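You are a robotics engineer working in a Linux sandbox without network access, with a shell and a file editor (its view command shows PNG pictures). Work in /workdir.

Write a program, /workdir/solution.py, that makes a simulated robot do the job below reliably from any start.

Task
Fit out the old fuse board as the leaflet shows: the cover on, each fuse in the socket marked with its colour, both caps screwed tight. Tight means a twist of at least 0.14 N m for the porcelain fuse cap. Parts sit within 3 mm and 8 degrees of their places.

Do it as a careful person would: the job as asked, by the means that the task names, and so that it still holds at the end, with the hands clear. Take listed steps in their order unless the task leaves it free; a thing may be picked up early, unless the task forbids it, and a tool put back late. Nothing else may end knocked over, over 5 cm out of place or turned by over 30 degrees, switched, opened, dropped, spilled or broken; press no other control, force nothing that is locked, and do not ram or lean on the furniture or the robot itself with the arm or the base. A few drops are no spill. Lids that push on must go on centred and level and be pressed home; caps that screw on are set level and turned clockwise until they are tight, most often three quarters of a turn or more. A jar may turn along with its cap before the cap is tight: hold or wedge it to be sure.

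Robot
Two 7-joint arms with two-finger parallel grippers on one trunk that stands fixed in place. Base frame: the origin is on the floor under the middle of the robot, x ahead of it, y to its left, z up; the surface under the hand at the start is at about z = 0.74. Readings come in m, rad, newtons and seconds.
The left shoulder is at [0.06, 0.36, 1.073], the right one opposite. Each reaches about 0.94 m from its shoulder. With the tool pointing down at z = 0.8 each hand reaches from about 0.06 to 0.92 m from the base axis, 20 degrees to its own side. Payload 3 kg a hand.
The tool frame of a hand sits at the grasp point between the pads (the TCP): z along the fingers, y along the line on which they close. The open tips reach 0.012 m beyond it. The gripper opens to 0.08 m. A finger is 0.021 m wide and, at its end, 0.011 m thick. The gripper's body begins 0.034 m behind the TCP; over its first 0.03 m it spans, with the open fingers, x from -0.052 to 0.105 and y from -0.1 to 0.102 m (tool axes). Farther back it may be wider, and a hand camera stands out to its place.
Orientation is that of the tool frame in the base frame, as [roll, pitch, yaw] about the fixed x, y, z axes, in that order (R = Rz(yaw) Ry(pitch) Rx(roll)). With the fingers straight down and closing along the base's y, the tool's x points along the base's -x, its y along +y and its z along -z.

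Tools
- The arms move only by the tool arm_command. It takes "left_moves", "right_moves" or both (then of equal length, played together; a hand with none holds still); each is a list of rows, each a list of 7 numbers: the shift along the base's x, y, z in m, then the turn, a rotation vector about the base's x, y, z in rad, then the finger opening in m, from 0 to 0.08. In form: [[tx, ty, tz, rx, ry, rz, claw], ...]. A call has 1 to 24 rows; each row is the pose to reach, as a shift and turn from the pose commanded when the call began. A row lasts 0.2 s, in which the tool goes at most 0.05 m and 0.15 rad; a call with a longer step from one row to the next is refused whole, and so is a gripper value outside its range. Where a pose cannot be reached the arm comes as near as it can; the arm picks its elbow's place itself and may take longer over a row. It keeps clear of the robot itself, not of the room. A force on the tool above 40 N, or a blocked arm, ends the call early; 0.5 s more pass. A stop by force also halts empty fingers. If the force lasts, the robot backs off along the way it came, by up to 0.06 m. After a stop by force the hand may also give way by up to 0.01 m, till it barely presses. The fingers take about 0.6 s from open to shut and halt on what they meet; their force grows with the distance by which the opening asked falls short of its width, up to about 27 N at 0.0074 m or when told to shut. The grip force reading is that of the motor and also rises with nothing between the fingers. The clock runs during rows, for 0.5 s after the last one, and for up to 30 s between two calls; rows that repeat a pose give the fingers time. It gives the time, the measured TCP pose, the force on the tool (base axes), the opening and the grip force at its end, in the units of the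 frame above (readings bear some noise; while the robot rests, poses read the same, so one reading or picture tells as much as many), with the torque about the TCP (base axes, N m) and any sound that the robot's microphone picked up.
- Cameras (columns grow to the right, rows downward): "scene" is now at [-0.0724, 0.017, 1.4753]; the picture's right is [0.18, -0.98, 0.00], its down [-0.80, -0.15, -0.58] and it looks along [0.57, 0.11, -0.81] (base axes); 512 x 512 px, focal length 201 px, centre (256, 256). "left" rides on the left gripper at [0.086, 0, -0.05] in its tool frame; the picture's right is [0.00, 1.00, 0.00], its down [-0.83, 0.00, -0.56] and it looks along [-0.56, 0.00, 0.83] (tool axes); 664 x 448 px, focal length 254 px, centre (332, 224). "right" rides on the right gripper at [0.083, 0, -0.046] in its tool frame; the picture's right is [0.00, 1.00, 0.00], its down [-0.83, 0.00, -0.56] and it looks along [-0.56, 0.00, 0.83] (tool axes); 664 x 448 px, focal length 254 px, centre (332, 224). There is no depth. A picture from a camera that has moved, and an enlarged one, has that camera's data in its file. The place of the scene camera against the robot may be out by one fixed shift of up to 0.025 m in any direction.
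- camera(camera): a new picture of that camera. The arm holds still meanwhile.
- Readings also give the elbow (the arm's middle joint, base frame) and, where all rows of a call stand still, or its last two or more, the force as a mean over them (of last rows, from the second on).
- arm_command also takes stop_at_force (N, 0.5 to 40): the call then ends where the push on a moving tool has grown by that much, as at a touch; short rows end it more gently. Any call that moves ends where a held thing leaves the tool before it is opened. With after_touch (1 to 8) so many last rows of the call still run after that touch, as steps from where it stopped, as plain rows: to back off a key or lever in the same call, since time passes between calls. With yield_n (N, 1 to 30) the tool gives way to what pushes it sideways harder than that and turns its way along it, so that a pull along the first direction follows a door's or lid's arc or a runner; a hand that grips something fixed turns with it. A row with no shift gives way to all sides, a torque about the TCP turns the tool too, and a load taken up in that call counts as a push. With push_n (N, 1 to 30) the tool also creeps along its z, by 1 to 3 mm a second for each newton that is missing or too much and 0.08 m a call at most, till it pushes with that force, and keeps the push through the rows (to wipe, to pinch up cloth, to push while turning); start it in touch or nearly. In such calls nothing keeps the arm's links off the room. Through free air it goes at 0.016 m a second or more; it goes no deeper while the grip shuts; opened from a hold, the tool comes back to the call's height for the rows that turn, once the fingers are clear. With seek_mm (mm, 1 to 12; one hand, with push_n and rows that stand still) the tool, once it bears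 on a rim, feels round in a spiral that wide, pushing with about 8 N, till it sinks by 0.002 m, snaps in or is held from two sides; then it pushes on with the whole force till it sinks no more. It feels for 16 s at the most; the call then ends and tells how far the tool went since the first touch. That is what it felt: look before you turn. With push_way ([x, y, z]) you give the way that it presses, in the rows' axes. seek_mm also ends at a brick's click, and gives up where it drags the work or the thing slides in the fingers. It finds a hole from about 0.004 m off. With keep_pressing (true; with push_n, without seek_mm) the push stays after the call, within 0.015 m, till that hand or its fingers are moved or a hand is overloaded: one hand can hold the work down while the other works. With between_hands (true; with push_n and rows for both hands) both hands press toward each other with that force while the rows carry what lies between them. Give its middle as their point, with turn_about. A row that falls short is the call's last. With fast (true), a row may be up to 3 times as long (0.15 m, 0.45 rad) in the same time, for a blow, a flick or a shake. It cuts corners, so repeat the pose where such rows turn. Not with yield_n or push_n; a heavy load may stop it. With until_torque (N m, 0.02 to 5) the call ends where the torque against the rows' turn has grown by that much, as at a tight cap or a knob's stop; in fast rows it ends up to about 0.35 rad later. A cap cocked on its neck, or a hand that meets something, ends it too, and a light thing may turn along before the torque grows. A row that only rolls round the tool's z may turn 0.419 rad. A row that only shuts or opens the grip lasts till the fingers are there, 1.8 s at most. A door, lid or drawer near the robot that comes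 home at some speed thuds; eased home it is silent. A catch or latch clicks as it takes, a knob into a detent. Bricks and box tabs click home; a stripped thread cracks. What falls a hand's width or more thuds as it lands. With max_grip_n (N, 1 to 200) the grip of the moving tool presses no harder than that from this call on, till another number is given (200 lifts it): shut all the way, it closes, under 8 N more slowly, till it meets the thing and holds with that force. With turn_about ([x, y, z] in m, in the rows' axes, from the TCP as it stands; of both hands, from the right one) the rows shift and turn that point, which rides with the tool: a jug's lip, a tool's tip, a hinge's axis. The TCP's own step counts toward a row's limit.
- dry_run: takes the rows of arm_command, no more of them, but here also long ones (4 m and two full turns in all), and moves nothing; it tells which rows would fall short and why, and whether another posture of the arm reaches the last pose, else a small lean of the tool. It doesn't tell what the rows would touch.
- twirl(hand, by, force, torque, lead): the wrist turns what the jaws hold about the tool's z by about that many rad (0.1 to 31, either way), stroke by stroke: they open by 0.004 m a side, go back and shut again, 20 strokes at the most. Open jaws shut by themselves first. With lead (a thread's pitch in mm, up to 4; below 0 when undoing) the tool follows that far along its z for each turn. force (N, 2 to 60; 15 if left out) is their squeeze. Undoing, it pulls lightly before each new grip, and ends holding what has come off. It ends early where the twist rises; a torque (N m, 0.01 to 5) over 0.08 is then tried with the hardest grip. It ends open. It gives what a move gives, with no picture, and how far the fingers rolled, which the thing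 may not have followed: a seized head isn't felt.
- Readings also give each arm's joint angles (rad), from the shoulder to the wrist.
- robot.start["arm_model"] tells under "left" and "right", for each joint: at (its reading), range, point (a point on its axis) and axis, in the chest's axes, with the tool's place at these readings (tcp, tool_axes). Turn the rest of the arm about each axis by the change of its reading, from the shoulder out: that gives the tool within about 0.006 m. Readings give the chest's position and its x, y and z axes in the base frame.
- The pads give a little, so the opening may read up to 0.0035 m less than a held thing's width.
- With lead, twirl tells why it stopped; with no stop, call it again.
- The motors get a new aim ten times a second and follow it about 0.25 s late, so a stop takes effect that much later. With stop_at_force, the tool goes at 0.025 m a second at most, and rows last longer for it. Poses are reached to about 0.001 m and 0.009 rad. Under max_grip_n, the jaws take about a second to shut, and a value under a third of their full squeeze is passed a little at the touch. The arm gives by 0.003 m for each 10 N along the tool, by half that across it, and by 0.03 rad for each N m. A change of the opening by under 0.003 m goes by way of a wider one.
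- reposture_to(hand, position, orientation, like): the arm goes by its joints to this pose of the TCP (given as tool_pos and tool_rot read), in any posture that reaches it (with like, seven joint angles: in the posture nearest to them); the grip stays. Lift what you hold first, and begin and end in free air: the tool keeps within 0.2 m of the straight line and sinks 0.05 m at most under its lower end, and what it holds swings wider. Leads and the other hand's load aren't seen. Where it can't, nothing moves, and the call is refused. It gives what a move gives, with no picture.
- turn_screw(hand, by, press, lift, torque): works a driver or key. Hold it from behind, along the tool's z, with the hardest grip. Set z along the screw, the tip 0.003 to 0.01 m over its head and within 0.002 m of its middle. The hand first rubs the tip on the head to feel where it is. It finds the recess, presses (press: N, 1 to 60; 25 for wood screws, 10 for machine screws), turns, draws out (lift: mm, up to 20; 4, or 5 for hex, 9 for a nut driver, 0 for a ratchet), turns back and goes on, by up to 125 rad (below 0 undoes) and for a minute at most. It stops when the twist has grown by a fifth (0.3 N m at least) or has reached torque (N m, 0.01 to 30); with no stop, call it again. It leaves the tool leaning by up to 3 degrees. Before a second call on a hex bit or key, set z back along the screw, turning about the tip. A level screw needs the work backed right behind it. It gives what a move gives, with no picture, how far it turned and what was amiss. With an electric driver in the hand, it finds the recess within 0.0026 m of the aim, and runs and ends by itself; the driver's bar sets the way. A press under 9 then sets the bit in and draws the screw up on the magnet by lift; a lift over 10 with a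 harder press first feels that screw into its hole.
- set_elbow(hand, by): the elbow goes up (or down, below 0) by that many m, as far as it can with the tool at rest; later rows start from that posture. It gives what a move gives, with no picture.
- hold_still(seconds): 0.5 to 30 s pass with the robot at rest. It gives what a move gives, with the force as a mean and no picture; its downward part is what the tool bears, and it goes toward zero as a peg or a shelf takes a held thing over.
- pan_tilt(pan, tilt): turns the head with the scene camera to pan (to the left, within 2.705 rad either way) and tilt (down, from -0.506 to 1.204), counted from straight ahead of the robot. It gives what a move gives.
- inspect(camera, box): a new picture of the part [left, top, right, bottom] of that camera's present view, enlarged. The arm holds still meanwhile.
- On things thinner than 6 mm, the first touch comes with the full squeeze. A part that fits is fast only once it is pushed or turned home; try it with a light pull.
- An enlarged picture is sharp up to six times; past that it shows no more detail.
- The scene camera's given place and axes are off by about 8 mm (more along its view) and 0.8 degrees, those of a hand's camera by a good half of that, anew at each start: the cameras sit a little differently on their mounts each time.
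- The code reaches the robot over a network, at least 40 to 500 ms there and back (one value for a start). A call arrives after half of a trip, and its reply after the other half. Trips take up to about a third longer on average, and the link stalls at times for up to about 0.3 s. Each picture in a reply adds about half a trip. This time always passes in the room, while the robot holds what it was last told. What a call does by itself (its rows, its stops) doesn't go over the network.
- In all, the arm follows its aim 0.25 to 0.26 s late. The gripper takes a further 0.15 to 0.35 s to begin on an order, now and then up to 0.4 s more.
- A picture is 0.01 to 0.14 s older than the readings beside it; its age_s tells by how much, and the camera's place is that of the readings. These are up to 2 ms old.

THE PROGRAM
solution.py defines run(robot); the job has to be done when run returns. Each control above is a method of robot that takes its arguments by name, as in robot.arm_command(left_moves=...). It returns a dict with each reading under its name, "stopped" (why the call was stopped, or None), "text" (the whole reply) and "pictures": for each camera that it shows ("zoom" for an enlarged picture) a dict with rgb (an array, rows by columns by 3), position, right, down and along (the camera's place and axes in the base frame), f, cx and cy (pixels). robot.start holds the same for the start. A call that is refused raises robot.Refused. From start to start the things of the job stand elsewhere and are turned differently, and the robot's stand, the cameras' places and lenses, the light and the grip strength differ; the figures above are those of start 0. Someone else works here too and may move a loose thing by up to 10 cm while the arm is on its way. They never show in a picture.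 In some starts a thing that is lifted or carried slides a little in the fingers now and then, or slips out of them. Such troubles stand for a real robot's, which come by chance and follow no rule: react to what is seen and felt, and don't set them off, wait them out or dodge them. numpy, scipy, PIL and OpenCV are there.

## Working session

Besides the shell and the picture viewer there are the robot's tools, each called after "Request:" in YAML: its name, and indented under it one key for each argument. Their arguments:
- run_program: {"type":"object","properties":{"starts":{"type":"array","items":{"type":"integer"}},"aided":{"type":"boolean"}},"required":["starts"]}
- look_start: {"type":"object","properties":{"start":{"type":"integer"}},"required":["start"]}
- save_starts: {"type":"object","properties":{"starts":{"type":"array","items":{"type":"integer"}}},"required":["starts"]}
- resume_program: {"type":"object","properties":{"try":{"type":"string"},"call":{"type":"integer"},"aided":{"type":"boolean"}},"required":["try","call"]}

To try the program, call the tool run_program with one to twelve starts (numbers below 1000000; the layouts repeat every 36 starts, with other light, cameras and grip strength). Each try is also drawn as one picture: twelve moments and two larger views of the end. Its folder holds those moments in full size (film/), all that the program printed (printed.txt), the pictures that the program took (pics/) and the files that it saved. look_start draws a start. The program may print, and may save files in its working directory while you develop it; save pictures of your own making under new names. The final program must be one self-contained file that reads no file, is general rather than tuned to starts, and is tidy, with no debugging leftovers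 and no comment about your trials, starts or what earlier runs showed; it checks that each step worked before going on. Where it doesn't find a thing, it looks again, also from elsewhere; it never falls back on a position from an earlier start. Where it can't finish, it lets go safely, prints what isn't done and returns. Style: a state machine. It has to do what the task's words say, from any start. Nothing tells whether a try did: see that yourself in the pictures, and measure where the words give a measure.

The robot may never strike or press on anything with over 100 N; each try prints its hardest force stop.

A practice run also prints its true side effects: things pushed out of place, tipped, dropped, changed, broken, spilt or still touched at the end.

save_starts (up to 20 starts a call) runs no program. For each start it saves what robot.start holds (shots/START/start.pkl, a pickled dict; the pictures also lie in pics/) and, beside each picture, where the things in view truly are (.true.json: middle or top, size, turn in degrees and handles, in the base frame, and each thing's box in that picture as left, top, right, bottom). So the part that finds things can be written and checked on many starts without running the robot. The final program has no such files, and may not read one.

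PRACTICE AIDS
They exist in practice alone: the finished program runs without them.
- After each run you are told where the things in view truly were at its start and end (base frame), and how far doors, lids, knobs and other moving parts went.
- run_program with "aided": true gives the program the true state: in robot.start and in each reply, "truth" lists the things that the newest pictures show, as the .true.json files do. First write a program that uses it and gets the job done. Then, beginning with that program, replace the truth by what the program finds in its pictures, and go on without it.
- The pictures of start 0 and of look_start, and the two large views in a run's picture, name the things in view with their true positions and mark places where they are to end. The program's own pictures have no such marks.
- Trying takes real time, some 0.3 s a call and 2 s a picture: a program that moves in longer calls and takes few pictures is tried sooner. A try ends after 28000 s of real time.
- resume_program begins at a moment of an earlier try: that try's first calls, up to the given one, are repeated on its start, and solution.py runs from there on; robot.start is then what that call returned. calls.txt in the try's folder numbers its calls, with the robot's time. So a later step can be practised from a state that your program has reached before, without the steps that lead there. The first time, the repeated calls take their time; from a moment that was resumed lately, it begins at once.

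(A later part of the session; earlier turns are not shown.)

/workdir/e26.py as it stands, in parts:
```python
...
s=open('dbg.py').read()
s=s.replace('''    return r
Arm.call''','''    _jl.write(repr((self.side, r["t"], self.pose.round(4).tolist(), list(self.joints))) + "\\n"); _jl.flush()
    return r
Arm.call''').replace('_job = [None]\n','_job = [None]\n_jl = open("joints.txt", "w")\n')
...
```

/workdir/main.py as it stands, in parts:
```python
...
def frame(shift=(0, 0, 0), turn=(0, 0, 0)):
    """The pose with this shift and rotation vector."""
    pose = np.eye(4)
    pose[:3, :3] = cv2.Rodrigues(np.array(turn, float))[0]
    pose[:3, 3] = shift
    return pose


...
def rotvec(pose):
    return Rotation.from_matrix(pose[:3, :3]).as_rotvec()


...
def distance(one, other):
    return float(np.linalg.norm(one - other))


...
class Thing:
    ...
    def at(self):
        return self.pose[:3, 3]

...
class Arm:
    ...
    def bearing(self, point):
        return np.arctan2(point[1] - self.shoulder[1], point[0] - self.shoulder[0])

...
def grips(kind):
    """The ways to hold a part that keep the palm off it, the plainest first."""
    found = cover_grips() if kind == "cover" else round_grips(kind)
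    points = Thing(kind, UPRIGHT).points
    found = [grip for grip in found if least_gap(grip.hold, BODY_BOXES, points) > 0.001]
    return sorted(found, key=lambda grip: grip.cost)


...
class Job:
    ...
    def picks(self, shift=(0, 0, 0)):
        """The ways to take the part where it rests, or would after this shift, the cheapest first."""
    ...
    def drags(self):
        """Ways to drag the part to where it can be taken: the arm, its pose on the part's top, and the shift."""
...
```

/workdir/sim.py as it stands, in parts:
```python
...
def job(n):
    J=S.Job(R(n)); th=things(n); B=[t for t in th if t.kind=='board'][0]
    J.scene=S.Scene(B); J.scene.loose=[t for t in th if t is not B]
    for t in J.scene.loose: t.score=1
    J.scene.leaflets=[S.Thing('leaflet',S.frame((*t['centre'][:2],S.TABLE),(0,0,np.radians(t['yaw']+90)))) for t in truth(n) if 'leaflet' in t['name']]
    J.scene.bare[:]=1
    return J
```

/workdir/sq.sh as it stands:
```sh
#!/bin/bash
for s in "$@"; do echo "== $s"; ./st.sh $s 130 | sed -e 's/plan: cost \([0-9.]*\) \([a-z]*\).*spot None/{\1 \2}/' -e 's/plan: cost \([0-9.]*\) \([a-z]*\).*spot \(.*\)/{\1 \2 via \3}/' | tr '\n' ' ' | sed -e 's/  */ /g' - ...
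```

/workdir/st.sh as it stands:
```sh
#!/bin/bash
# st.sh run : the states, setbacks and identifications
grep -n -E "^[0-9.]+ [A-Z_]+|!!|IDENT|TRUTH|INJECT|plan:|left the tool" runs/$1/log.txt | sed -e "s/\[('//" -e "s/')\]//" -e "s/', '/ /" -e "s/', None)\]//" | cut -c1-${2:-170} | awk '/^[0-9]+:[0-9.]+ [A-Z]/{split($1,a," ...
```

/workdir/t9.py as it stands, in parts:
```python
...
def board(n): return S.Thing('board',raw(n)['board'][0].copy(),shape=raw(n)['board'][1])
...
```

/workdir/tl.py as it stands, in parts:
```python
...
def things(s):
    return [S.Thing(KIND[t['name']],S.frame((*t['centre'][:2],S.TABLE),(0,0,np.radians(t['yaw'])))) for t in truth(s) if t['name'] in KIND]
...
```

Request:
run_program:
  starts: [228,229,230,231,232,233,234,235,236,237,238,239]

```text
start 228: the program ran to its end; ended at 441 s after 247 calls; force stops 0; side effects: none; picture: runs/047_start228/film.png
truly, at the start (base frame, m): slate fuse board middle [0.515, -0.079, 0.771], turned -176.0 degrees; two-hole fuse cover middle [0.504, -0.332, 0.758], turned 100.0 degrees; red bottle fuse middle [0.402, 0.195, 0.765], turned 9.0 degrees; green bottle fuse middle [0.456, 0.029, 0.765], turned -143.0 degrees; porcelain fuse cap middle [0.664, -0.153, 0.756], turned -111.0 degrees; porcelain fuse cap middle [0.49, -0.222, 0.756], turned -129.0 degrees; blue bottle fuse middle [0.48, 0.145, 0.771], turned 90.0 degrees; wooden fuse stand middle [0.48, 0.145, 0.753], turned -90.0 degrees; fuse board leaflet middle [0.826, -0.065, 0.873], turned -95.0 degrees
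truly, at the end (base frame, m): slate fuse board middle [0.515, -0.079, 0.771], turned -176.0 degrees; two-hole fuse cover middle [0.517, -0.095, 0.779], turned 5.0 degrees; red bottle fuse middle [0.486, -0.098, 0.794], turned -139.0 degrees; green bottle fuse middle [0.547, -0.093, 0.794], turned -141.0 degrees; porcelain fuse cap middle [0.547, -0.093, 0.809], turned 140.0 degrees; porcelain fuse cap middle [0.486, -0.097, 0.809], turned 11.0 degrees; blue bottle fuse middle [0.48, 0.145, 0.771], turned 90.0 degrees; wooden fuse stand middle [0.48, 0.145, 0.753], turned -90.0 degrees; fuse board leaflet middle [0.826, -0.065, 0.873], turned -95.0 degrees
The board is fitted out.

start 229: the program ran to its end; ended at 454 s after 241 calls; force stops 0; side effects: none; picture: runs/047_start229/film.png
truly, at the start (base frame, m): slate fuse board middle [0.728, -0.083, 0.771], turned -129.0 degrees; two-hole fuse cover middle [0.834, -0.3, 0.758], turned -38.0 degrees; red bottle fuse middle [0.451, 0.124, 0.765], turned 38.0 degrees; green bottle fuse middle [0.804, -0.179, 0.765], turned -15.0 degrees; porcelain fuse cap middle [0.646, 0.085, 0.756], turned 42.0 degrees; porcelain fuse cap middle [0.724, -0.26, 0.756], turned 79.0 degrees; blue bottle fuse middle [0.52, 0.018, 0.771], turned 135.0 degrees; wooden fuse stand middle [0.52, 0.018, 0.753], turned -45.0 degrees
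truly, at the end (base frame, m): slate fuse board middle [0.729, -0.083, 0.771], turned -129.0 degrees; two-hole fuse cover middle [0.741, -0.093, 0.779], turned -129.0 degrees; red bottle fuse middle [0.722, -0.117, 0.794], turned 13.0 degrees; green bottle fuse middle [0.761, -0.069, 0.794], turned -83.0 degrees; porcelain fuse cap middle [0.761, -0.069, 0.809], turned -156.0 degrees; porcelain fuse cap middle [0.722, -0.117, 0.809], turned -93.0 degrees; blue bottle fuse middle [0.52, 0.018, 0.771], turned 135.0 degrees; wooden fuse stand middle [0.52, 0.018, 0.753], turned -45.0 degrees; fuse board leaflet middle [1.025, 0.036, 0.873], turned -36.0 degrees
The board is fitted out.

start 230: the program ran to its end; ended at 554 s after 263 calls; force stops 0; side effects: none; picture: runs/047_start230/film.png
truly, at the start (base frame, m): slate fuse board middle [0.366, -0.109, 0.771], turned -82.0 degrees; two-hole fuse cover middle [0.374, -0.42, 0.758], turned -162.0 degrees; red bottle fuse middle [0.473, 0.128, 0.765], turned 111.0 degrees; green bottle fuse middle [0.449, 0.23, 0.765], turned 81.0 degrees; porcelain fuse cap middle [0.517, -0.006, 0.756], turned 94.0 degrees; porcelain fuse cap middle [0.591, -0.077, 0.756], turned -136.0 degrees; fuse board leaflet middle [0.747, -0.165, 0.873], turned -89.0 degrees; blue bottle fuse middle [0.38, 0.145, 0.771], turned 90.0 degrees; wooden fuse stand middle [0.38, 0.145, 0.753], turned -90.0 degrees; porcelain switch insert middle [0.39, -0.63, 0.764], turned -65.0 degrees; knurled brass ring middle [0.52, -0.68, 0.744], turned 90.0 degrees
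truly, at the end (base frame, m): slate fuse board middle [0.364, -0.108, 0.771], turned -83.0 degrees; two-hole fuse cover middle [0.38, -0.107, 0.779], turned -83.0 degrees; red bottle fuse middle [0.384, -0.137, 0.794], turned 59.0 degrees; green bottle fuse middle [0.377, -0.075, 0.794], turned -46.0 degrees; porcelain fuse cap middle [0.376, -0.075, 0.809], turned -178.0 degrees; porcelain fuse cap middle [0.384, -0.137, 0.808], turned 126.0 degrees; blue bottle fuse middle [0.38, 0.145, 0.771], turned 90.0 degrees; wooden fuse stand middle [0.38, 0.145, 0.753], turned -90.0 degrees; fuse board leaflet middle [0.747, -0.165, 0.873], turned -89.0 degrees
The board is fitted out.

start 231: the program ran to its end; ended at 495 s after 238 calls; force stops 0; side effects: none; picture: runs/047_start231/film.png
truly, at the start (base frame, m): slate fuse board middle [0.662, -0.05, 0.771], turned 75.0 degrees; two-hole fuse cover middle [0.91, -0.115, 0.758], turned -131.0 degrees; red bottle fuse middle [0.253, 0.107, 0.765], turned 72.0 degrees; green bottle fuse middle [0.488, 0.13, 0.765], turned 94.0 degrees; porcelain fuse cap middle [0.533, 0.161, 0.756], turned -122.0 degrees; porcelain fuse cap middle [0.681, -0.268, 0.756], turned 161.0 degrees; fuse board leaflet middle [0.769, 0.22, 0.873], turned -55.0 degrees; blue bottle fuse middle [0.414, 0.053, 0.771], turned 135.0 degrees; wooden fuse stand middle [0.414, 0.053, 0.753], turned -45.0 degrees
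truly, at the end (base frame, m): slate fuse board middle [0.662, -0.049, 0.771], turned 75.0 degrees; two-hole fuse cover middle [0.647, -0.044, 0.779], turned -105.0 degrees; red bottle fuse middle [0.655, -0.015, 0.794], turned 31.0 degrees; green bottle fuse middle [0.639, -0.074, 0.794], turned -42.0 degrees; porcelain fuse cap middle [0.655, -0.014, 0.809], turned 49.0 degrees; porcelain fuse cap middle [0.638, -0.074, 0.809], turned 0.0 degrees; fuse board leaflet middle [0.769, 0.22, 0.873], turned -55.0 degrees; blue bottle fuse middle [0.414, 0.053, 0.771], turned 135.0 degrees; wooden fuse stand middle [0.414, 0.053, 0.753], turned -45.0 degrees
The board is fitted out.

start 232: the program ran to its end; ended at 499 s after 257 calls; force stops 0; side effects: none; picture: runs/047_start232/film.png
truly, at the start (base frame, m): slate fuse board middle [0.435, -0.483, 0.771], turned -81.0 degrees; two-hole fuse cover middle [0.293, -0.613, 0.758], turned -102.0 degrees; red bottle fuse middle [0.349, -0.054, 0.765], turned -116.0 degrees; green bottle fuse middle [0.427, -0.333, 0.765], turned -117.0 degrees; porcelain fuse cap middle [0.408, -0.279, 0.756], turned -178.0 degrees; porcelain fuse cap middle [0.446, -0.659, 0.756], turned 121.0 degrees; fuse board leaflet middle [0.679, -0.527, 0.873], turned -93.0 degrees; blue bottle fuse middle [0.33, -0.205, 0.771], turned 90.0 degrees; wooden fuse stand middle [0.33, -0.205, 0.753], turned -90.0 degrees
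truly, at the end (base frame, m): slate fuse board middle [0.435, -0.481, 0.771], turned -81.0 degrees; two-hole fuse cover middle [0.452, -0.479, 0.779], turned -81.0 degrees; red bottle fuse middle [0.455, -0.51, 0.794], turned -142.0 degrees; green bottle fuse middle [0.446, -0.448, 0.794], turned -33.0 degrees; porcelain fuse cap middle [0.455, -0.509, 0.809], turned -46.0 degrees; porcelain fuse cap middle [0.446, -0.448, 0.809], turned -57.0 degrees; fuse board leaflet middle [0.679, -0.527, 0.873], turned -93.0 degrees; blue bottle fuse middle [0.33, -0.205, 0.771], turned 90.0 degrees; wooden fuse stand middle [0.33, -0.205, 0.753], turned -90.0 degrees
The board is fitted out.

start 233: the program ran to its end; ended at 494 s after 257 calls; force stops 0; side effects: none; picture: runs/047_start233/film.png
truly, at the start (base frame, m): slate fuse board middle [0.541, -0.178, 0.771], turned 36.0 degrees; two-hole fuse cover middle [0.579, 0.035, 0.758], turned 85.0 degrees; red bottle fuse middle [0.535, 0.178, 0.765], turned 46.0 degrees; green bottle fuse middle [0.466, 0.102, 0.765], turned -76.0 degrees; porcelain fuse cap middle [0.439, 0.049, 0.756], turned 120.0 degrees; porcelain fuse cap middle [0.363, -0.117, 0.756], turned 146.0 degrees; blue bottle fuse middle [0.43, 0.295, 0.771], turned 90.0 degrees; wooden fuse stand middle [0.43, 0.295, 0.753], turned -90.0 degrees; fuse board leaflet middle [0.788, -0.014, 0.873], turned -93.0 degrees; porcelain switch insert middle [0.44, -0.48, 0.764], turned -65.0 degrees; knurled brass ring middle [0.57, -0.53, 0.744], turned 90.0 degrees
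truly, at the end (base frame, m): slate fuse board middle [0.54, -0.178, 0.771], turned 37.0 degrees; two-hole fuse cover middle [0.531, -0.165, 0.779], turned 37.0 degrees; red bottle fuse middle [0.555, -0.147, 0.794], turned 51.0 degrees; green bottle fuse middle [0.506, -0.184, 0.794], turned -81.0 degrees; porcelain fuse cap middle [0.556, -0.147, 0.808], turned -92.0 degrees; porcelain fuse cap middle [0.506, -0.184, 0.809], turned -55.0 degrees; fuse board leaflet middle [0.788, -0.014, 0.873], turned -93.0 degrees
The board is fitted out.

start 234: the program ran to its end; ended at 608 s after 318 calls; force stops 0; side effects: none; picture: runs/047_start234/film.png
truly, at the start (base frame, m): slate fuse board middle [0.689, -0.07, 0.771], turned -44.0 degrees; two-hole fuse cover middle [0.929, -0.18, 0.758], turned 100.0 degrees; red bottle fuse middle [0.518, -0.06, 0.765], turned -13.0 degrees; green bottle fuse middle [0.823, -0.016, 0.765], turned 178.0 degrees; porcelain fuse cap middle [0.55, 0.113, 0.756], turned 174.0 degrees; porcelain fuse cap middle [0.591, 0.056, 0.756], turned -47.0 degrees; blue bottle fuse middle [0.484, 0.053, 0.771], turned 135.0 degrees; wooden fuse stand middle [0.484, 0.053, 0.753], turned -45.0 degrees; fuse board leaflet middle [0.818, 0.239, 0.873], turned -40.0 degrees
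truly, at the end (base frame, m): slate fuse board middle [0.688, -0.07, 0.771], turned -44.0 degrees; two-hole fuse cover middle [0.7, -0.059, 0.779], turned -44.0 degrees; red bottle fuse middle [0.722, -0.08, 0.794], turned 18.0 degrees; green bottle fuse middle [0.677, -0.037, 0.794], turned 43.0 degrees; porcelain fuse cap middle [0.721, -0.08, 0.809], turned -104.0 degrees; porcelain fuse cap middle [0.677, -0.037, 0.809], turned 34.0 degrees; blue bottle fuse middle [0.484, 0.053, 0.771], turned 135.0 degrees; fuse board leaflet middle [0.818, 0.239, 0.873], turned -40.0 degrees; wooden fuse stand middle [0.484, 0.053, 0.753], turned -45.0 degrees
Setback in grasp: the fingers did not get down
The board is fitted out.

start 235: the program ran to its end; ended at 584 s after 281 calls; force stops 1, the hardest at 40 N; side effects: none; picture: runs/047_start235/film.png
truly, at the start (base frame, m): slate fuse board middle [0.732, -0.153, 0.771], turned -165.0 degrees; two-hole fuse cover middle [0.891, -0.26, 0.758], turned 71.0 degrees; red bottle fuse middle [0.595, -0.088, 0.765], turned 102.0 degrees; green bottle fuse middle [0.648, -0.025, 0.765], turned -42.0 degrees; porcelain fuse cap middle [0.631, 0.034, 0.756], turned 35.0 degrees; porcelain fuse cap middle [0.808, -0.35, 0.756], turned -49.0 degrees; blue bottle fuse middle [0.484, -0.018, 0.771], turned 135.0 degrees; wooden fuse stand middle [0.484, -0.018, 0.753], turned -45.0 degrees; fuse board leaflet middle [0.919, 0.079, 0.873], turned -60.0 degrees
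truly, at the end (base frame, m): slate fuse board middle [0.732, -0.152, 0.771], turned -166.0 degrees; two-hole fuse cover middle [0.736, -0.167, 0.779], turned 14.0 degrees; red bottle fuse middle [0.706, -0.175, 0.794], turned 55.0 degrees; green bottle fuse middle [0.766, -0.16, 0.794], turned -77.0 degrees; porcelain fuse cap middle [0.706, -0.175, 0.809], turned 157.0 degrees; porcelain fuse cap middle [0.766, -0.16, 0.809], turned 143.0 degrees; blue bottle fuse middle [0.484, -0.018, 0.771], turned 135.0 degrees; fuse board leaflet middle [0.919, 0.079, 0.873], turned -60.0 degrees; wooden fuse stand middle [0.484, -0.018, 0.753], turned -45.0 degrees
The board is fitted out.

start 236: the program ran to its end; ended at 258 s after 87 calls; force stops 0; side effects: none; picture: runs/047_start236/film.png
truly, at the start (base frame, m): slate fuse board middle [0.652, -0.024, 0.771], turned 161.0 degrees; two-hole fuse cover middle [0.9, -0.115, 0.758], turned 134.0 degrees; red bottle fuse middle [0.404, 0.038, 0.765], turned 153.0 degrees; green bottle fuse middle [0.519, 0.319, 0.765], turned -67.0 degrees; porcelain fuse cap middle [0.509, 0.07, 0.756], turned -131.0 degrees; porcelain fuse cap middle [0.726, 0.115, 0.756], turned -95.0 degrees; blue bottle fuse middle [0.414, 0.124, 0.771], turned 135.0 degrees; wooden fuse stand middle [0.414, 0.124, 0.753], turned -45.0 degrees; fuse board leaflet middle [0.774, 0.284, 0.873], turned -49.0 degrees
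truly, at the end (base frame, m): slate fuse board middle [0.652, -0.024, 0.771], turned 161.0 degrees; two-hole fuse cover middle [0.935, -0.05, 0.758], turned 114.0 degrees; red bottle fuse middle [0.404, 0.038, 0.765], turned 153.0 degrees; green bottle fuse middle [0.519, 0.319, 0.765], turned -67.0 degrees; porcelain fuse cap middle [0.509, 0.07, 0.756], turned -131.0 degrees; porcelain fuse cap middle [0.726, 0.115, 0.756], turned -95.0 degrees; fuse board leaflet middle [0.774, 0.284, 0.873], turned -49.0 degrees; blue bottle fuse middle [0.414, 0.124, 0.771], turned 135.0 degrees; wooden fuse stand middle [0.414, 0.124, 0.753], turned -45.0 degrees
Setback in approach: the cover is not where it was seen
Setback in drag: there is no way to take the cover where it is
Setback in drag: there is no way to take the cover where it is
Setback in drag: there is no way to take the cover where it is
Not done: cover, green fuse (green socket), red fuse (red socket), cap (green socket), cap (red socket)

start 237: the program ran to its end; ended at 494 s after 265 calls; force stops 0; side effects: none; picture: runs/047_start237/film.png
truly, at the start (base frame, m): slate fuse board middle [0.665, -0.045, 0.771], turned 44.0 degrees; two-hole fuse cover middle [0.819, -0.183, 0.758], turned 148.0 degrees; red bottle fuse middle [0.423, 0.024, 0.765], turned -147.0 degrees; green bottle fuse middle [0.614, 0.148, 0.765], turned 88.0 degrees; porcelain fuse cap middle [0.519, 0.182, 0.756], turned 120.0 degrees; porcelain fuse cap middle [0.819, 0.02, 0.756], turned -110.0 degrees; blue bottle fuse middle [0.449, 0.088, 0.771], turned 135.0 degrees; wooden fuse stand middle [0.449, 0.088, 0.753], turned -45.0 degrees
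truly, at the end (base frame, m): slate fuse board middle [0.665, -0.045, 0.771], turned 44.0 degrees; two-hole fuse cover middle [0.653, -0.033, 0.779], turned -136.0 degrees; red bottle fuse middle [0.676, -0.012, 0.794], turned -119.0 degrees; green bottle fuse middle [0.631, -0.055, 0.794], turned 74.0 degrees; porcelain fuse cap middle [0.675, -0.012, 0.808], turned -50.0 degrees; porcelain fuse cap middle [0.631, -0.055, 0.809], turned -3.0 degrees; fuse board leaflet middle [0.912, 0.168, 0.873], turned -47.0 degrees; blue bottle fuse middle [0.449, 0.088, 0.771], turned 135.0 degrees; wooden fuse stand middle [0.449, 0.088, 0.753], turned -45.0 degrees
Setback in approach: the cap is not where it was seen
The board is fitted out.

start 238: the program ran to its end; ended at 469 s after 251 calls; force stops 0; side effects: none; picture: runs/047_start238/film.png
truly, at the start (base frame, m): slate fuse board middle [0.639, -0.053, 0.771], turned 130.0 degrees; two-hole fuse cover middle [0.794, -0.231, 0.758], turned -13.0 degrees; red bottle fuse middle [0.528, 0.08, 0.765], turned 174.0 degrees; green bottle fuse middle [0.439, -0.062, 0.765], turned 58.0 degrees; porcelain fuse cap middle [0.577, 0.112, 0.756], turned 103.0 degrees; porcelain fuse cap middle [0.809, -0.062, 0.756], turned -48.0 degrees; fuse board leaflet middle [0.884, 0.131, 0.873], turned -43.0 degrees; blue bottle fuse middle [0.414, 0.053, 0.771], turned 135.0 degrees; wooden fuse stand middle [0.414, 0.053, 0.753], turned -45.0 degrees
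truly, at the end (base frame, m): slate fuse board middle [0.638, -0.053, 0.771], turned 130.0 degrees; two-hole fuse cover middle [0.626, -0.063, 0.779], turned 130.0 degrees; red bottle fuse middle [0.605, -0.04, 0.794], turned 77.0 degrees; green bottle fuse middle [0.645, -0.087, 0.794], turned 41.0 degrees; porcelain fuse cap middle [0.645, -0.087, 0.809], turned -78.0 degrees; porcelain fuse cap middle [0.605, -0.04, 0.809], turned 45.0 degrees; blue bottle fuse middle [0.414, 0.053, 0.771], turned 135.0 degrees; wooden fuse stand middle [0.414, 0.053, 0.753], turned -45.0 degrees; fuse board leaflet middle [0.884, 0.131, 0.873], turned -43.0 degrees
The board is fitted out.

start 239: the program ran to its end; ended at 523 s after 261 calls; force stops 0; side effects: none; picture: runs/047_start239/film.png
truly, at the start (base frame, m): slate fuse board middle [0.464, -0.021, 0.771], turned -177.0 degrees; two-hole fuse cover middle [0.552, -0.232, 0.758], turned 172.0 degrees; red bottle fuse middle [0.506, 0.18, 0.765], turned -145.0 degrees; green bottle fuse middle [0.567, 0.11, 0.765], turned 100.0 degrees; porcelain fuse cap middle [0.372, -0.133, 0.756], turned -163.0 degrees; porcelain fuse cap middle [0.453, -0.198, 0.756], turned 0.0 degrees; blue bottle fuse middle [0.38, 0.145, 0.771], turned 90.0 degrees; wooden fuse stand middle [0.38, 0.145, 0.753], turned -90.0 degrees; fuse board leaflet middle [0.735, 0.008, 0.873], turned -89.0 degrees
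truly, at the end (base frame, m): slate fuse board middle [0.465, -0.021, 0.771], turned -177.0 degrees; two-hole fuse cover middle [0.465, -0.037, 0.779], turned -177.0 degrees; red bottle fuse middle [0.435, -0.039, 0.794], turned 135.0 degrees; green bottle fuse middle [0.496, -0.036, 0.794], turned -165.0 degrees; porcelain fuse cap middle [0.496, -0.036, 0.809], turned 42.0 degrees; porcelain fuse cap middle [0.434, -0.039, 0.809], turned 129.0 degrees; blue bottle fuse middle [0.38, 0.145, 0.771], turned 90.0 degrees; wooden fuse stand middle [0.38, 0.145, 0.753], turned -90.0 degrees; fuse board leaflet middle [0.735, 0.008, 0.873], turned -89.0 degrees
Setback in approach: the cover is not where it was seen
The board is fitted out.
```

```bash
cd /workdir; ./sq.sh 047_start2{34,35,36}; for s in 234 235; do grep -n -E "force on the tool (rose|went|exceed|above|pass)|40 N|stopped" runs/047_start$s/log.txt | grep -v -E "twist|torque|sank" | cut -c1-260; done
```

```text
== 047_start234
1:FIND_BOARD 4:SURVEY  {3.81 right via [ 0.82 -0.21 0.74]} 28:APPROACH 36:GRASP !! Setback('the fingers did not get down') 40:RECOVER 44:SEARCH IDENTIFY v12 at [ 0.931 -0.18 0.752] -> score 0.85 support 439 middle [ 0.928 -0.18 0.
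757] z-axis [0.02 0.005 1. ] ti 73:PREPARE {4.72 right via [ 0.82 -0.21 0.74]} 75:APPROACH 84:PREPARE 85:PREPARE 86:DRAG 93:SEARCH IDENTIFY v19 at [ 0.901 -0.165 0.752] -> score 0.74 support 294 middle [ 0.9 -0.164 0.757] z-axis [
0.015 0.005 1. ] t 122:PREPARE {2.46 right via [ 0.82 -0.21 0.74]} 124:APPROACH 133:GRASP 143:CARRY 146:PUT_DOWN 159:SEARCH IDENTIFY v28 at [ 0.829 -0.207 0.752] -> score 0.75 support 315 middle [ 0.821 -0.209 0.757] z-axis [0.006
 0.005 1. ] t 187:PREPARE {0.79 right} . |  {0.94 right} . |  {0.18 right} . 342:CHECK 358:SEAT |  {0.58 right} . 424:CHECK 440:TIGHTEN |  {0.28 right} . 548:CHECK 564:TIGHTEN | 624:FINISH 
== 047_start235
1:FIND_BOARD 3:SURVEY  {2.71 right via [0.64 0.15 0.74]} 28:APPROACH 36:GRASP 46:CARRY 48:PUT_DOWN 61:SEARCH IDENTIFY v14 at [0.649 0.156 0.762] -> score 0.81 support 393 middle [0.64 0.151 0.758] z-axis [0.007 0.003 1. ] tilt 0 8
9:PREPARE {0.71 right} . |  {0.12 right} . |  {0.32 right} . 245:CHECK 261:SEAT |  {0.11 right} . 325:CHECK 341:TIGHTEN |  {0.20 right} . 451:CHECK 467:TIGHTEN | 535:FINISH 
== 047_start236
1:FIND_BOARD 4:SURVEY  {2.72 right via [ 0.76 -0.21 0.74]} 29:APPROACH !! Setback('the cover is not where it was seen') 35:RECOVER 39:SEARCH IDENTIFY v12 at [ 0.937 -0.048 0.752] -> score 0.78 support 343 middle [ 0.935 -0.05 0.75
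7] z-axis [0.013 0.001 1. ] ti 67:PREPARE 68:PREPARE 69:DRAG !! Setback('there is no way to take the cover where it is') 71:RECOVER 74:SEARCH IDENTIFY v18 at [0.637 0.03 0.762] -> score 0.22 support -112 middle [ 0.65 -0.004 0.774
] z-axis [-0.338 -0.752 -0.566] IDENTIFY v21 at [ 0.647 -0.039 0.779] -> score 0.19 support -121 middle [ 0.657 -0.013 0.772] z-axis [-0.753 -0.393 -0.52 IDENTIFY v24 at [ 0.94 -0.048 0.752] -> score 0.77 support 336 middle [ 0.93
5 -0.05 0.757] z-axis [ 0.013 -0. 1. 139:PREPARE 140:PREPARE 141:DRAG !! Setback('there is no way to take the cover where it is') 143:RECOVER 146:SEARCH IDENTIFY v30 at [0.637 0.024 0.762] -> score 0.19 support -116 middle [ 0.666
 -0.007 0.765] z-axis [-0.236 -0.685 -0.69 ] IDENTIFY v33 at [ 0.647 -0.039 0.779] -> score 0.16 support -121 middle [ 0.657 -0.013 0.769] z-axis [-0.631 -0.426 -0.64 IDENTIFY v36 at [ 0.94 -0.048 0.752] -> score 0.79 support 361 
middle [ 0.935 -0.05 0.757] z-axis [0.014 0.002 1. ] t 211:PREPARE 212:DRAG !! Setback('there is no way to take the cover where it is') 214:GIVE_UP 215:FINISH 
38:      44.7 arm_command 2 rows {'stop_at_force': 4} pos [0.9207, -0.1825, 0.7814] gap 0.0367 F [0.6, 0.6, 0.9] Tz -0.01 W-0.1 stopped in row 2 (right hand): the force on the tool changed by as much as was asked; the  
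90:      103.5 arm_command 4 rows {'stop_at_force': 4} pos [0.9231, -0.1778, 0.7919] gap 0.0001 F [0.0, 0.4, 0.8] Tz 0.02 W-0.1 stopped in row 4 (right hand): the force on the tool changed by as much as was asked; the  
225:      241.1 arm_command 6 rows {'stop_at_force': 4} pos [0.7, -0.0584, 0.7819] gap 0.0535 F [-0.6, -0.7, 0.2] Tz 0.02 W-0.4 stopped in row 6 (right hand): the force on the tool changed by as much as was asked; the  
421:      401.0 arm_command 6 rows {'stop_at_force': 4} pos [0.6764, -0.0382, 0.8202] gap 0.0326 F [0.1, -0.3, 0.4] Tz 0.02 W-0.3 stopped in row 5 (right hand): the force on the tool changed by as much as was asked; the  
545:      524.1 arm_command 5 rows {'stop_at_force': 4} pos [0.722, -0.0805, 0.8209] gap 0.0328 F [1.1, -0.3, -2.6] Tz -0.01 W-0.3 stopped in row 4 (right hand): the force on the tool changed by as much as was asked; the  
58:      67.5 arm_command 4 rows {'stop_at_force': 4} pos [0.6398, 0.1513, 0.7743] gap 0.0216 F [0.2, -0.1, 1.0] Tz -0.01 W0.0 stopped in row 4 (right hand): the force on the tool changed by as much as was asked; the  
127:      144.6 arm_command 6 rows {'stop_at_force': 4} pos [0.7351, -0.1677, 0.7866] gap 0.0536 F [1.1, -0.1, 0.4] Tz 0.04 W0.2 stopped in row 6 (right hand): the force on the tool changed by as much as was asked; the  
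321:      319.5 arm_command 5 rows {'stop_at_force': 4} pos [0.7683, -0.1607, 0.8329] gap 0.0330 F [-1.4, -0.2, 0.3] Tz -0.03 W0.1 stopped in row 5 (right hand): the force on the tool changed by as much as was asked; the  
322:      322.9 arm_command 4 rows {'push_n': 6, 'seek_mm': 3, 'push_way': [0, 0, -1]} pos [0.7665, -0.1599, 0.8204] gap 0.0328 F [-4.1, 0.8, 0.8] Tz 0.05 W0.1 stopped in row 4 (right hand): the force on the tool passed its limit at 40 N (the reading the right
448:      472.7 arm_command 6 rows {'stop_at_force': 4} pos [0.7058, -0.1761, 0.8206] gap 0.0332 F [0.5, -0.5, -0.7] Tz 0.01 W0.1 stopped in row 5 (right hand): the force on the tool changed by as much as was asked; the  
```

View /workdir/runs/047_start236/film.png

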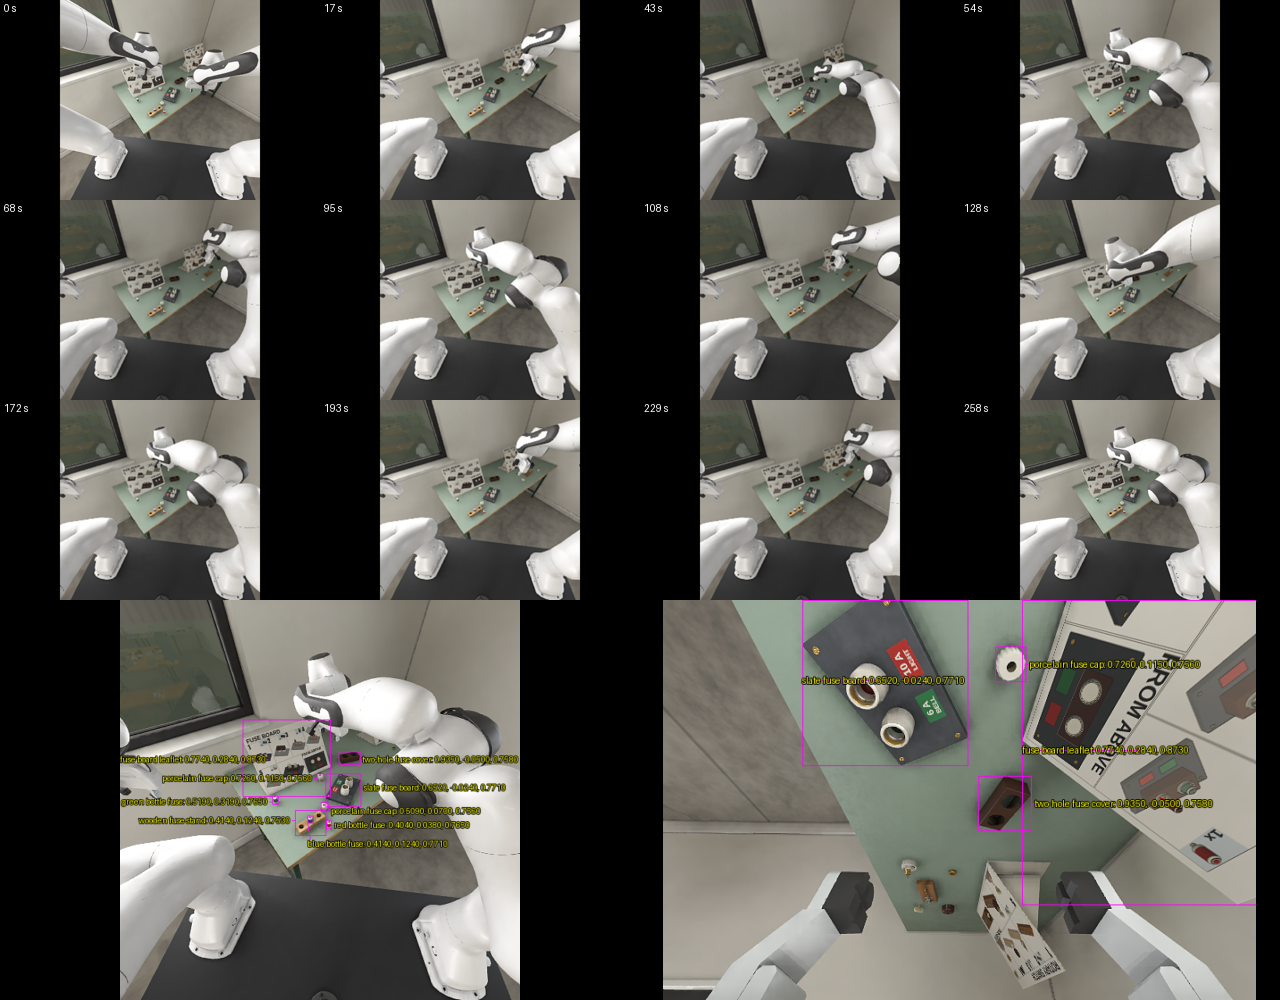

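```bash
cd /workdir; cat t11.py | head -50; cat sim.py | head -70; cat tr.py; grep -h -B3 -A3 "short" runs/04[5-7]_*/log.txt | grep short | cut -c1-250 | head
```

```text
from sim import *
import sys
from itertools import chain
def plan(J,c):
    J.target=c; picks=J.picks()
    return J.cheapest([p for p in picks if p.grip.fits]) or J.detour(picks)
def tilt(p): return np.sign(p[2,0])*np.arccos(-p[2,2])
def seq(J,c):
    out=[]
    for i in range(4):
        t0=time.time(); J.scene.settle(c); p=plan(J,c)
        if not p: out.append('NONE'); break
        out.append('%.1f%s w%.0f t%.2f r%.1f %.0fs'%(p.cost,p.arm.side[0],p.grip.width*1000,tilt(p.pick),p.arm.split(p.pick)[6],time.time()-t0))
        J.scene.loose.remove(c)
        if p.spot is None: return p.cost,out
        out[-1]+=' -> %.2f %s'%(p.spot[2,2],np.round(p.spot[:2,3],2))
        c=S.Thing(c.kind,p.spot,1)
        if -0.5<c.pose[2,2]<-0.1:
            st=S.stances(c.kind); c.pose=c.pose@S.inverse(st[2])@st[1]
    return 99,out
def bare(J,n):
    L=[l for l in J.scene.leaflets if S.distance(l.at,J.scene.board.at)<0.45]
    stand=[t for t in J.scene.loose if t.kind=='stand']
    if stand:
        a=np.round(S.rotvec(stand[0].pose)[2]/(np.pi/4))*np.pi/4; nrm=np.array([-np.sin(a),np.cos(a)]); nrm*=np.sign(nrm[0]); d=(S.GRID[...,:2]-stand[0].at[:2])@nrm; side=(S.GRID[...,:2]-stand[0].at[:2])@np.array([-nrm[1],nrm[0]])
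        J.scene.bare[:]=np.where((d>-0.1)&(d<0.5)&(side<0.15),1,-1)
if __name__=='__main__':
  for n in map(int,sys.argv[1:]) if sys.argv[1:] else range(36):
    J=job(n); bare(J,n); out=[]; loose=list(J.scene.loose)
    for k in ('cover','green fuse','red fuse','cap'):
        J.steps=[s for s in S.STEPS if s[0]==k]; J.grips=S.grips(k)
        for c in [t for t in loose if t.kind==k]:
            cost,o=seq(J,c)
            if cost>0.9 or len(o)>1: out.append(k+' '+' ; '.join(o))
    if out: print(n,' | '.join(out),flush=True)
from tl import *
class R:
    def __init__(s,n): s.start=pickle.load(open(f'shots/{n}/start.pkl','rb'))
    class Refused(Exception): pass
def job(n):
    J=S.Job(R(n)); th=things(n); B=[t for t in th if t.kind=='board'][0]
    J.scene=S.Scene(B); J.scene.loose=[t for t in th if t is not B]
    for t in J.scene.loose: t.score=1
    J.scene.leaflets=[S.Thing('leaflet',S.frame((*t['centre'][:2],S.TABLE),(0,0,np.radians(t['yaw']+90)))) for t in truth(n) if 'leaflet' in t['name']]
    J.scene.bare[:]=1
    return J
import json,pickle,sys
def truth(s):
    out={}
    for c in ['scene','right','left']:
        for t in json.load(open(f'shots/{s}/pics/000_{c}.true.json'))['things']:
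            out[(t['name'],tuple(t['centre']))]=t
    return list(out.values())
if __name__=='__main__':
  for s in range(36):
    st=pickle.load(open(f'shots/{s}/start.pkl','rb'))
    print('==',s,st['left_tool_pos'],st['right_tool_pos'],st['chest position'],st['head pan, tilt'],[ (c,p['f']) for c,p in st['pictures'].items()])
    print('   ',' | '.join(f"{t['name'].replace('porcelain fuse ','').replace(' bottle fuse','').replace('two-hole fuse ','').replace('slate fuse ','').replace('wooden fuse ','').replace('fuse board ','')} {t['centre'][0]:.3f},{t['centre'][1]:.3f},{t['centre'][2]:.3f} y{t['yaw']:.0f}"+(f" T{t['tilt']}" if t['tilt'] else '') for t in sorted(truth(s),key=lambda t:t['name'])))
```

```bash
cd /workdir; export OMP_NUM_THREADS=1 OPENBLAS_NUM_THREADS=1; cat > z9.py <<'EOF'
# how far out can a lone part be taken, by its turn against the bearing?
from sim import *
J=job(20); J.scene.loose=[]; J.scene.leaflets=[]; J.scene.board.pose=S.frame((0.5,0.1,S.TABLE)); arm=J.arms[0]
for kind in ('cover','cap','red fuse'):
    J.steps=[s for s in S.STEPS if s[0]==kind]; J.grips=S.grips(kind)
    for yaw in (0,30,45,60,75,90) if kind=='cover' else (0,):
        row=''
        for r in np.arange(0.86,0.965,0.01):
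            b=0.2; at=arm.shoulder+r*np.array([np.cos(b),np.sin(b),0]); at[2]=S.TABLE
            J.target=S.Thing(kind,S.frame(at,(0,0,b+np.radians(yaw))),1)
            row+='P' if J.picks() else 'd' if next(J.drags(),None) else '-'
        print(kind,yaw,row,flush=True)
print('r = 0.86 .. 0.96')
for n in range(36):
    o=[]
    for t in things(n):
        r=min(S.distance(t.at[:2],a.shoulder[:2]) for a in J.arms)
        if r>0.79 and t.kind!='board': o.append('%s %.3f y%d'%(t.kind,r,abs((np.degrees(S.rotvec(t.pose)[2]-arm.bearing(t.at))+90)%180-90)) if t.kind=='cover' else '%s %.3f'%(t.kind,r))
    if o: print(n,o,end='; ')
EOF
timeout 570 python3 z9.py
```

```text
cover 0 PPPPPPPP---
cover 30 PPPP-------
cover 45 PPPPP------
cover 60 PPPPP------
cover 75 PPPP-------
cover 90 PPPP-------
cap 0 PPPP-------
```

```bash
cd /workdir && ls && wc -l src/*.py && awk 'length>120' src/*.py | head && cat build.sh
```

```text
a.out
b.out
bak
body.py
build.sh
cases.pkl
cases2.pkl
cramp1.pkl
cramp2.pkl
crop.py
dbg.py
devlib.py
e1.py
e10.py
e11.py
e12.py
e13.py
e14.py
e15.py
e16.py
e17.py
e18.py
e19.py
e2.py
e20.py
e21.py
e22.py
e23.py
e24.py
e25.py
e26.py
e27.py
e28.py
e29.py
e3.py
e30.py
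e31.py
e32.py
e33.py
e4.py
e5.py
e6.py
e7.py
e8.py
e9.py
ed.py
geo1.py
geo2.py
geo3.py
inj.py
inj.sh
lay.py
lg.sh
log.txt
m17r.npy
main.py
marg.py
mont.py
o.png
o2.png
old_main.py
ov.py
pics
plot6.py
runs
shapefit.py
shots
sim.py
slides.py
solution.py
sq.sh
src
st.sh
start0
stat0.py
stat1.py
t1.py
t10.py
t11.out
t11.py
t12.py
t13.py
t14.py
t15.py
t16.py
t17.py
t18.py
t18b.out
t19.py
t2.py
t3.py
t4.py
t5.py
t6.py
t7.py
t8.py
t9.py
tl.py
tr.py
u1.out
u1.py
u2.py
u3.py
u4.py
u5.py
u6.py
u7.py
v1.py
v2.py
v3.py
w1.py
w2.py
w3.py
w4.py
w5.py
w6.py
w7.py
x1.py
x2.py
y1.py
y2.py
y3.py
y4.py
y4_0.pkl
y4_1.pkl
y5.py
y6.py
y7.py
y8.py
y9.py
z1.py
z2.py
z3.py
z4.py
z5.py
z6.py
z7.py
z8.py
z9.py
  185 src/a_shapes.py
  235 src/b_vision.py
  126 src/c_detect.py
  118 src/d_scene.py
  248 src/e_arm.py
  132 src/f_plan.py
  608 src/g_job.py
 1652 total
#!/bin/bash
cd /workdir; cat src/[a-z]_*.py > main.py; if [ "$1" = clean ]; then cp main.py solution.py; else cat main.py dbg.py > solution.py; fi
```

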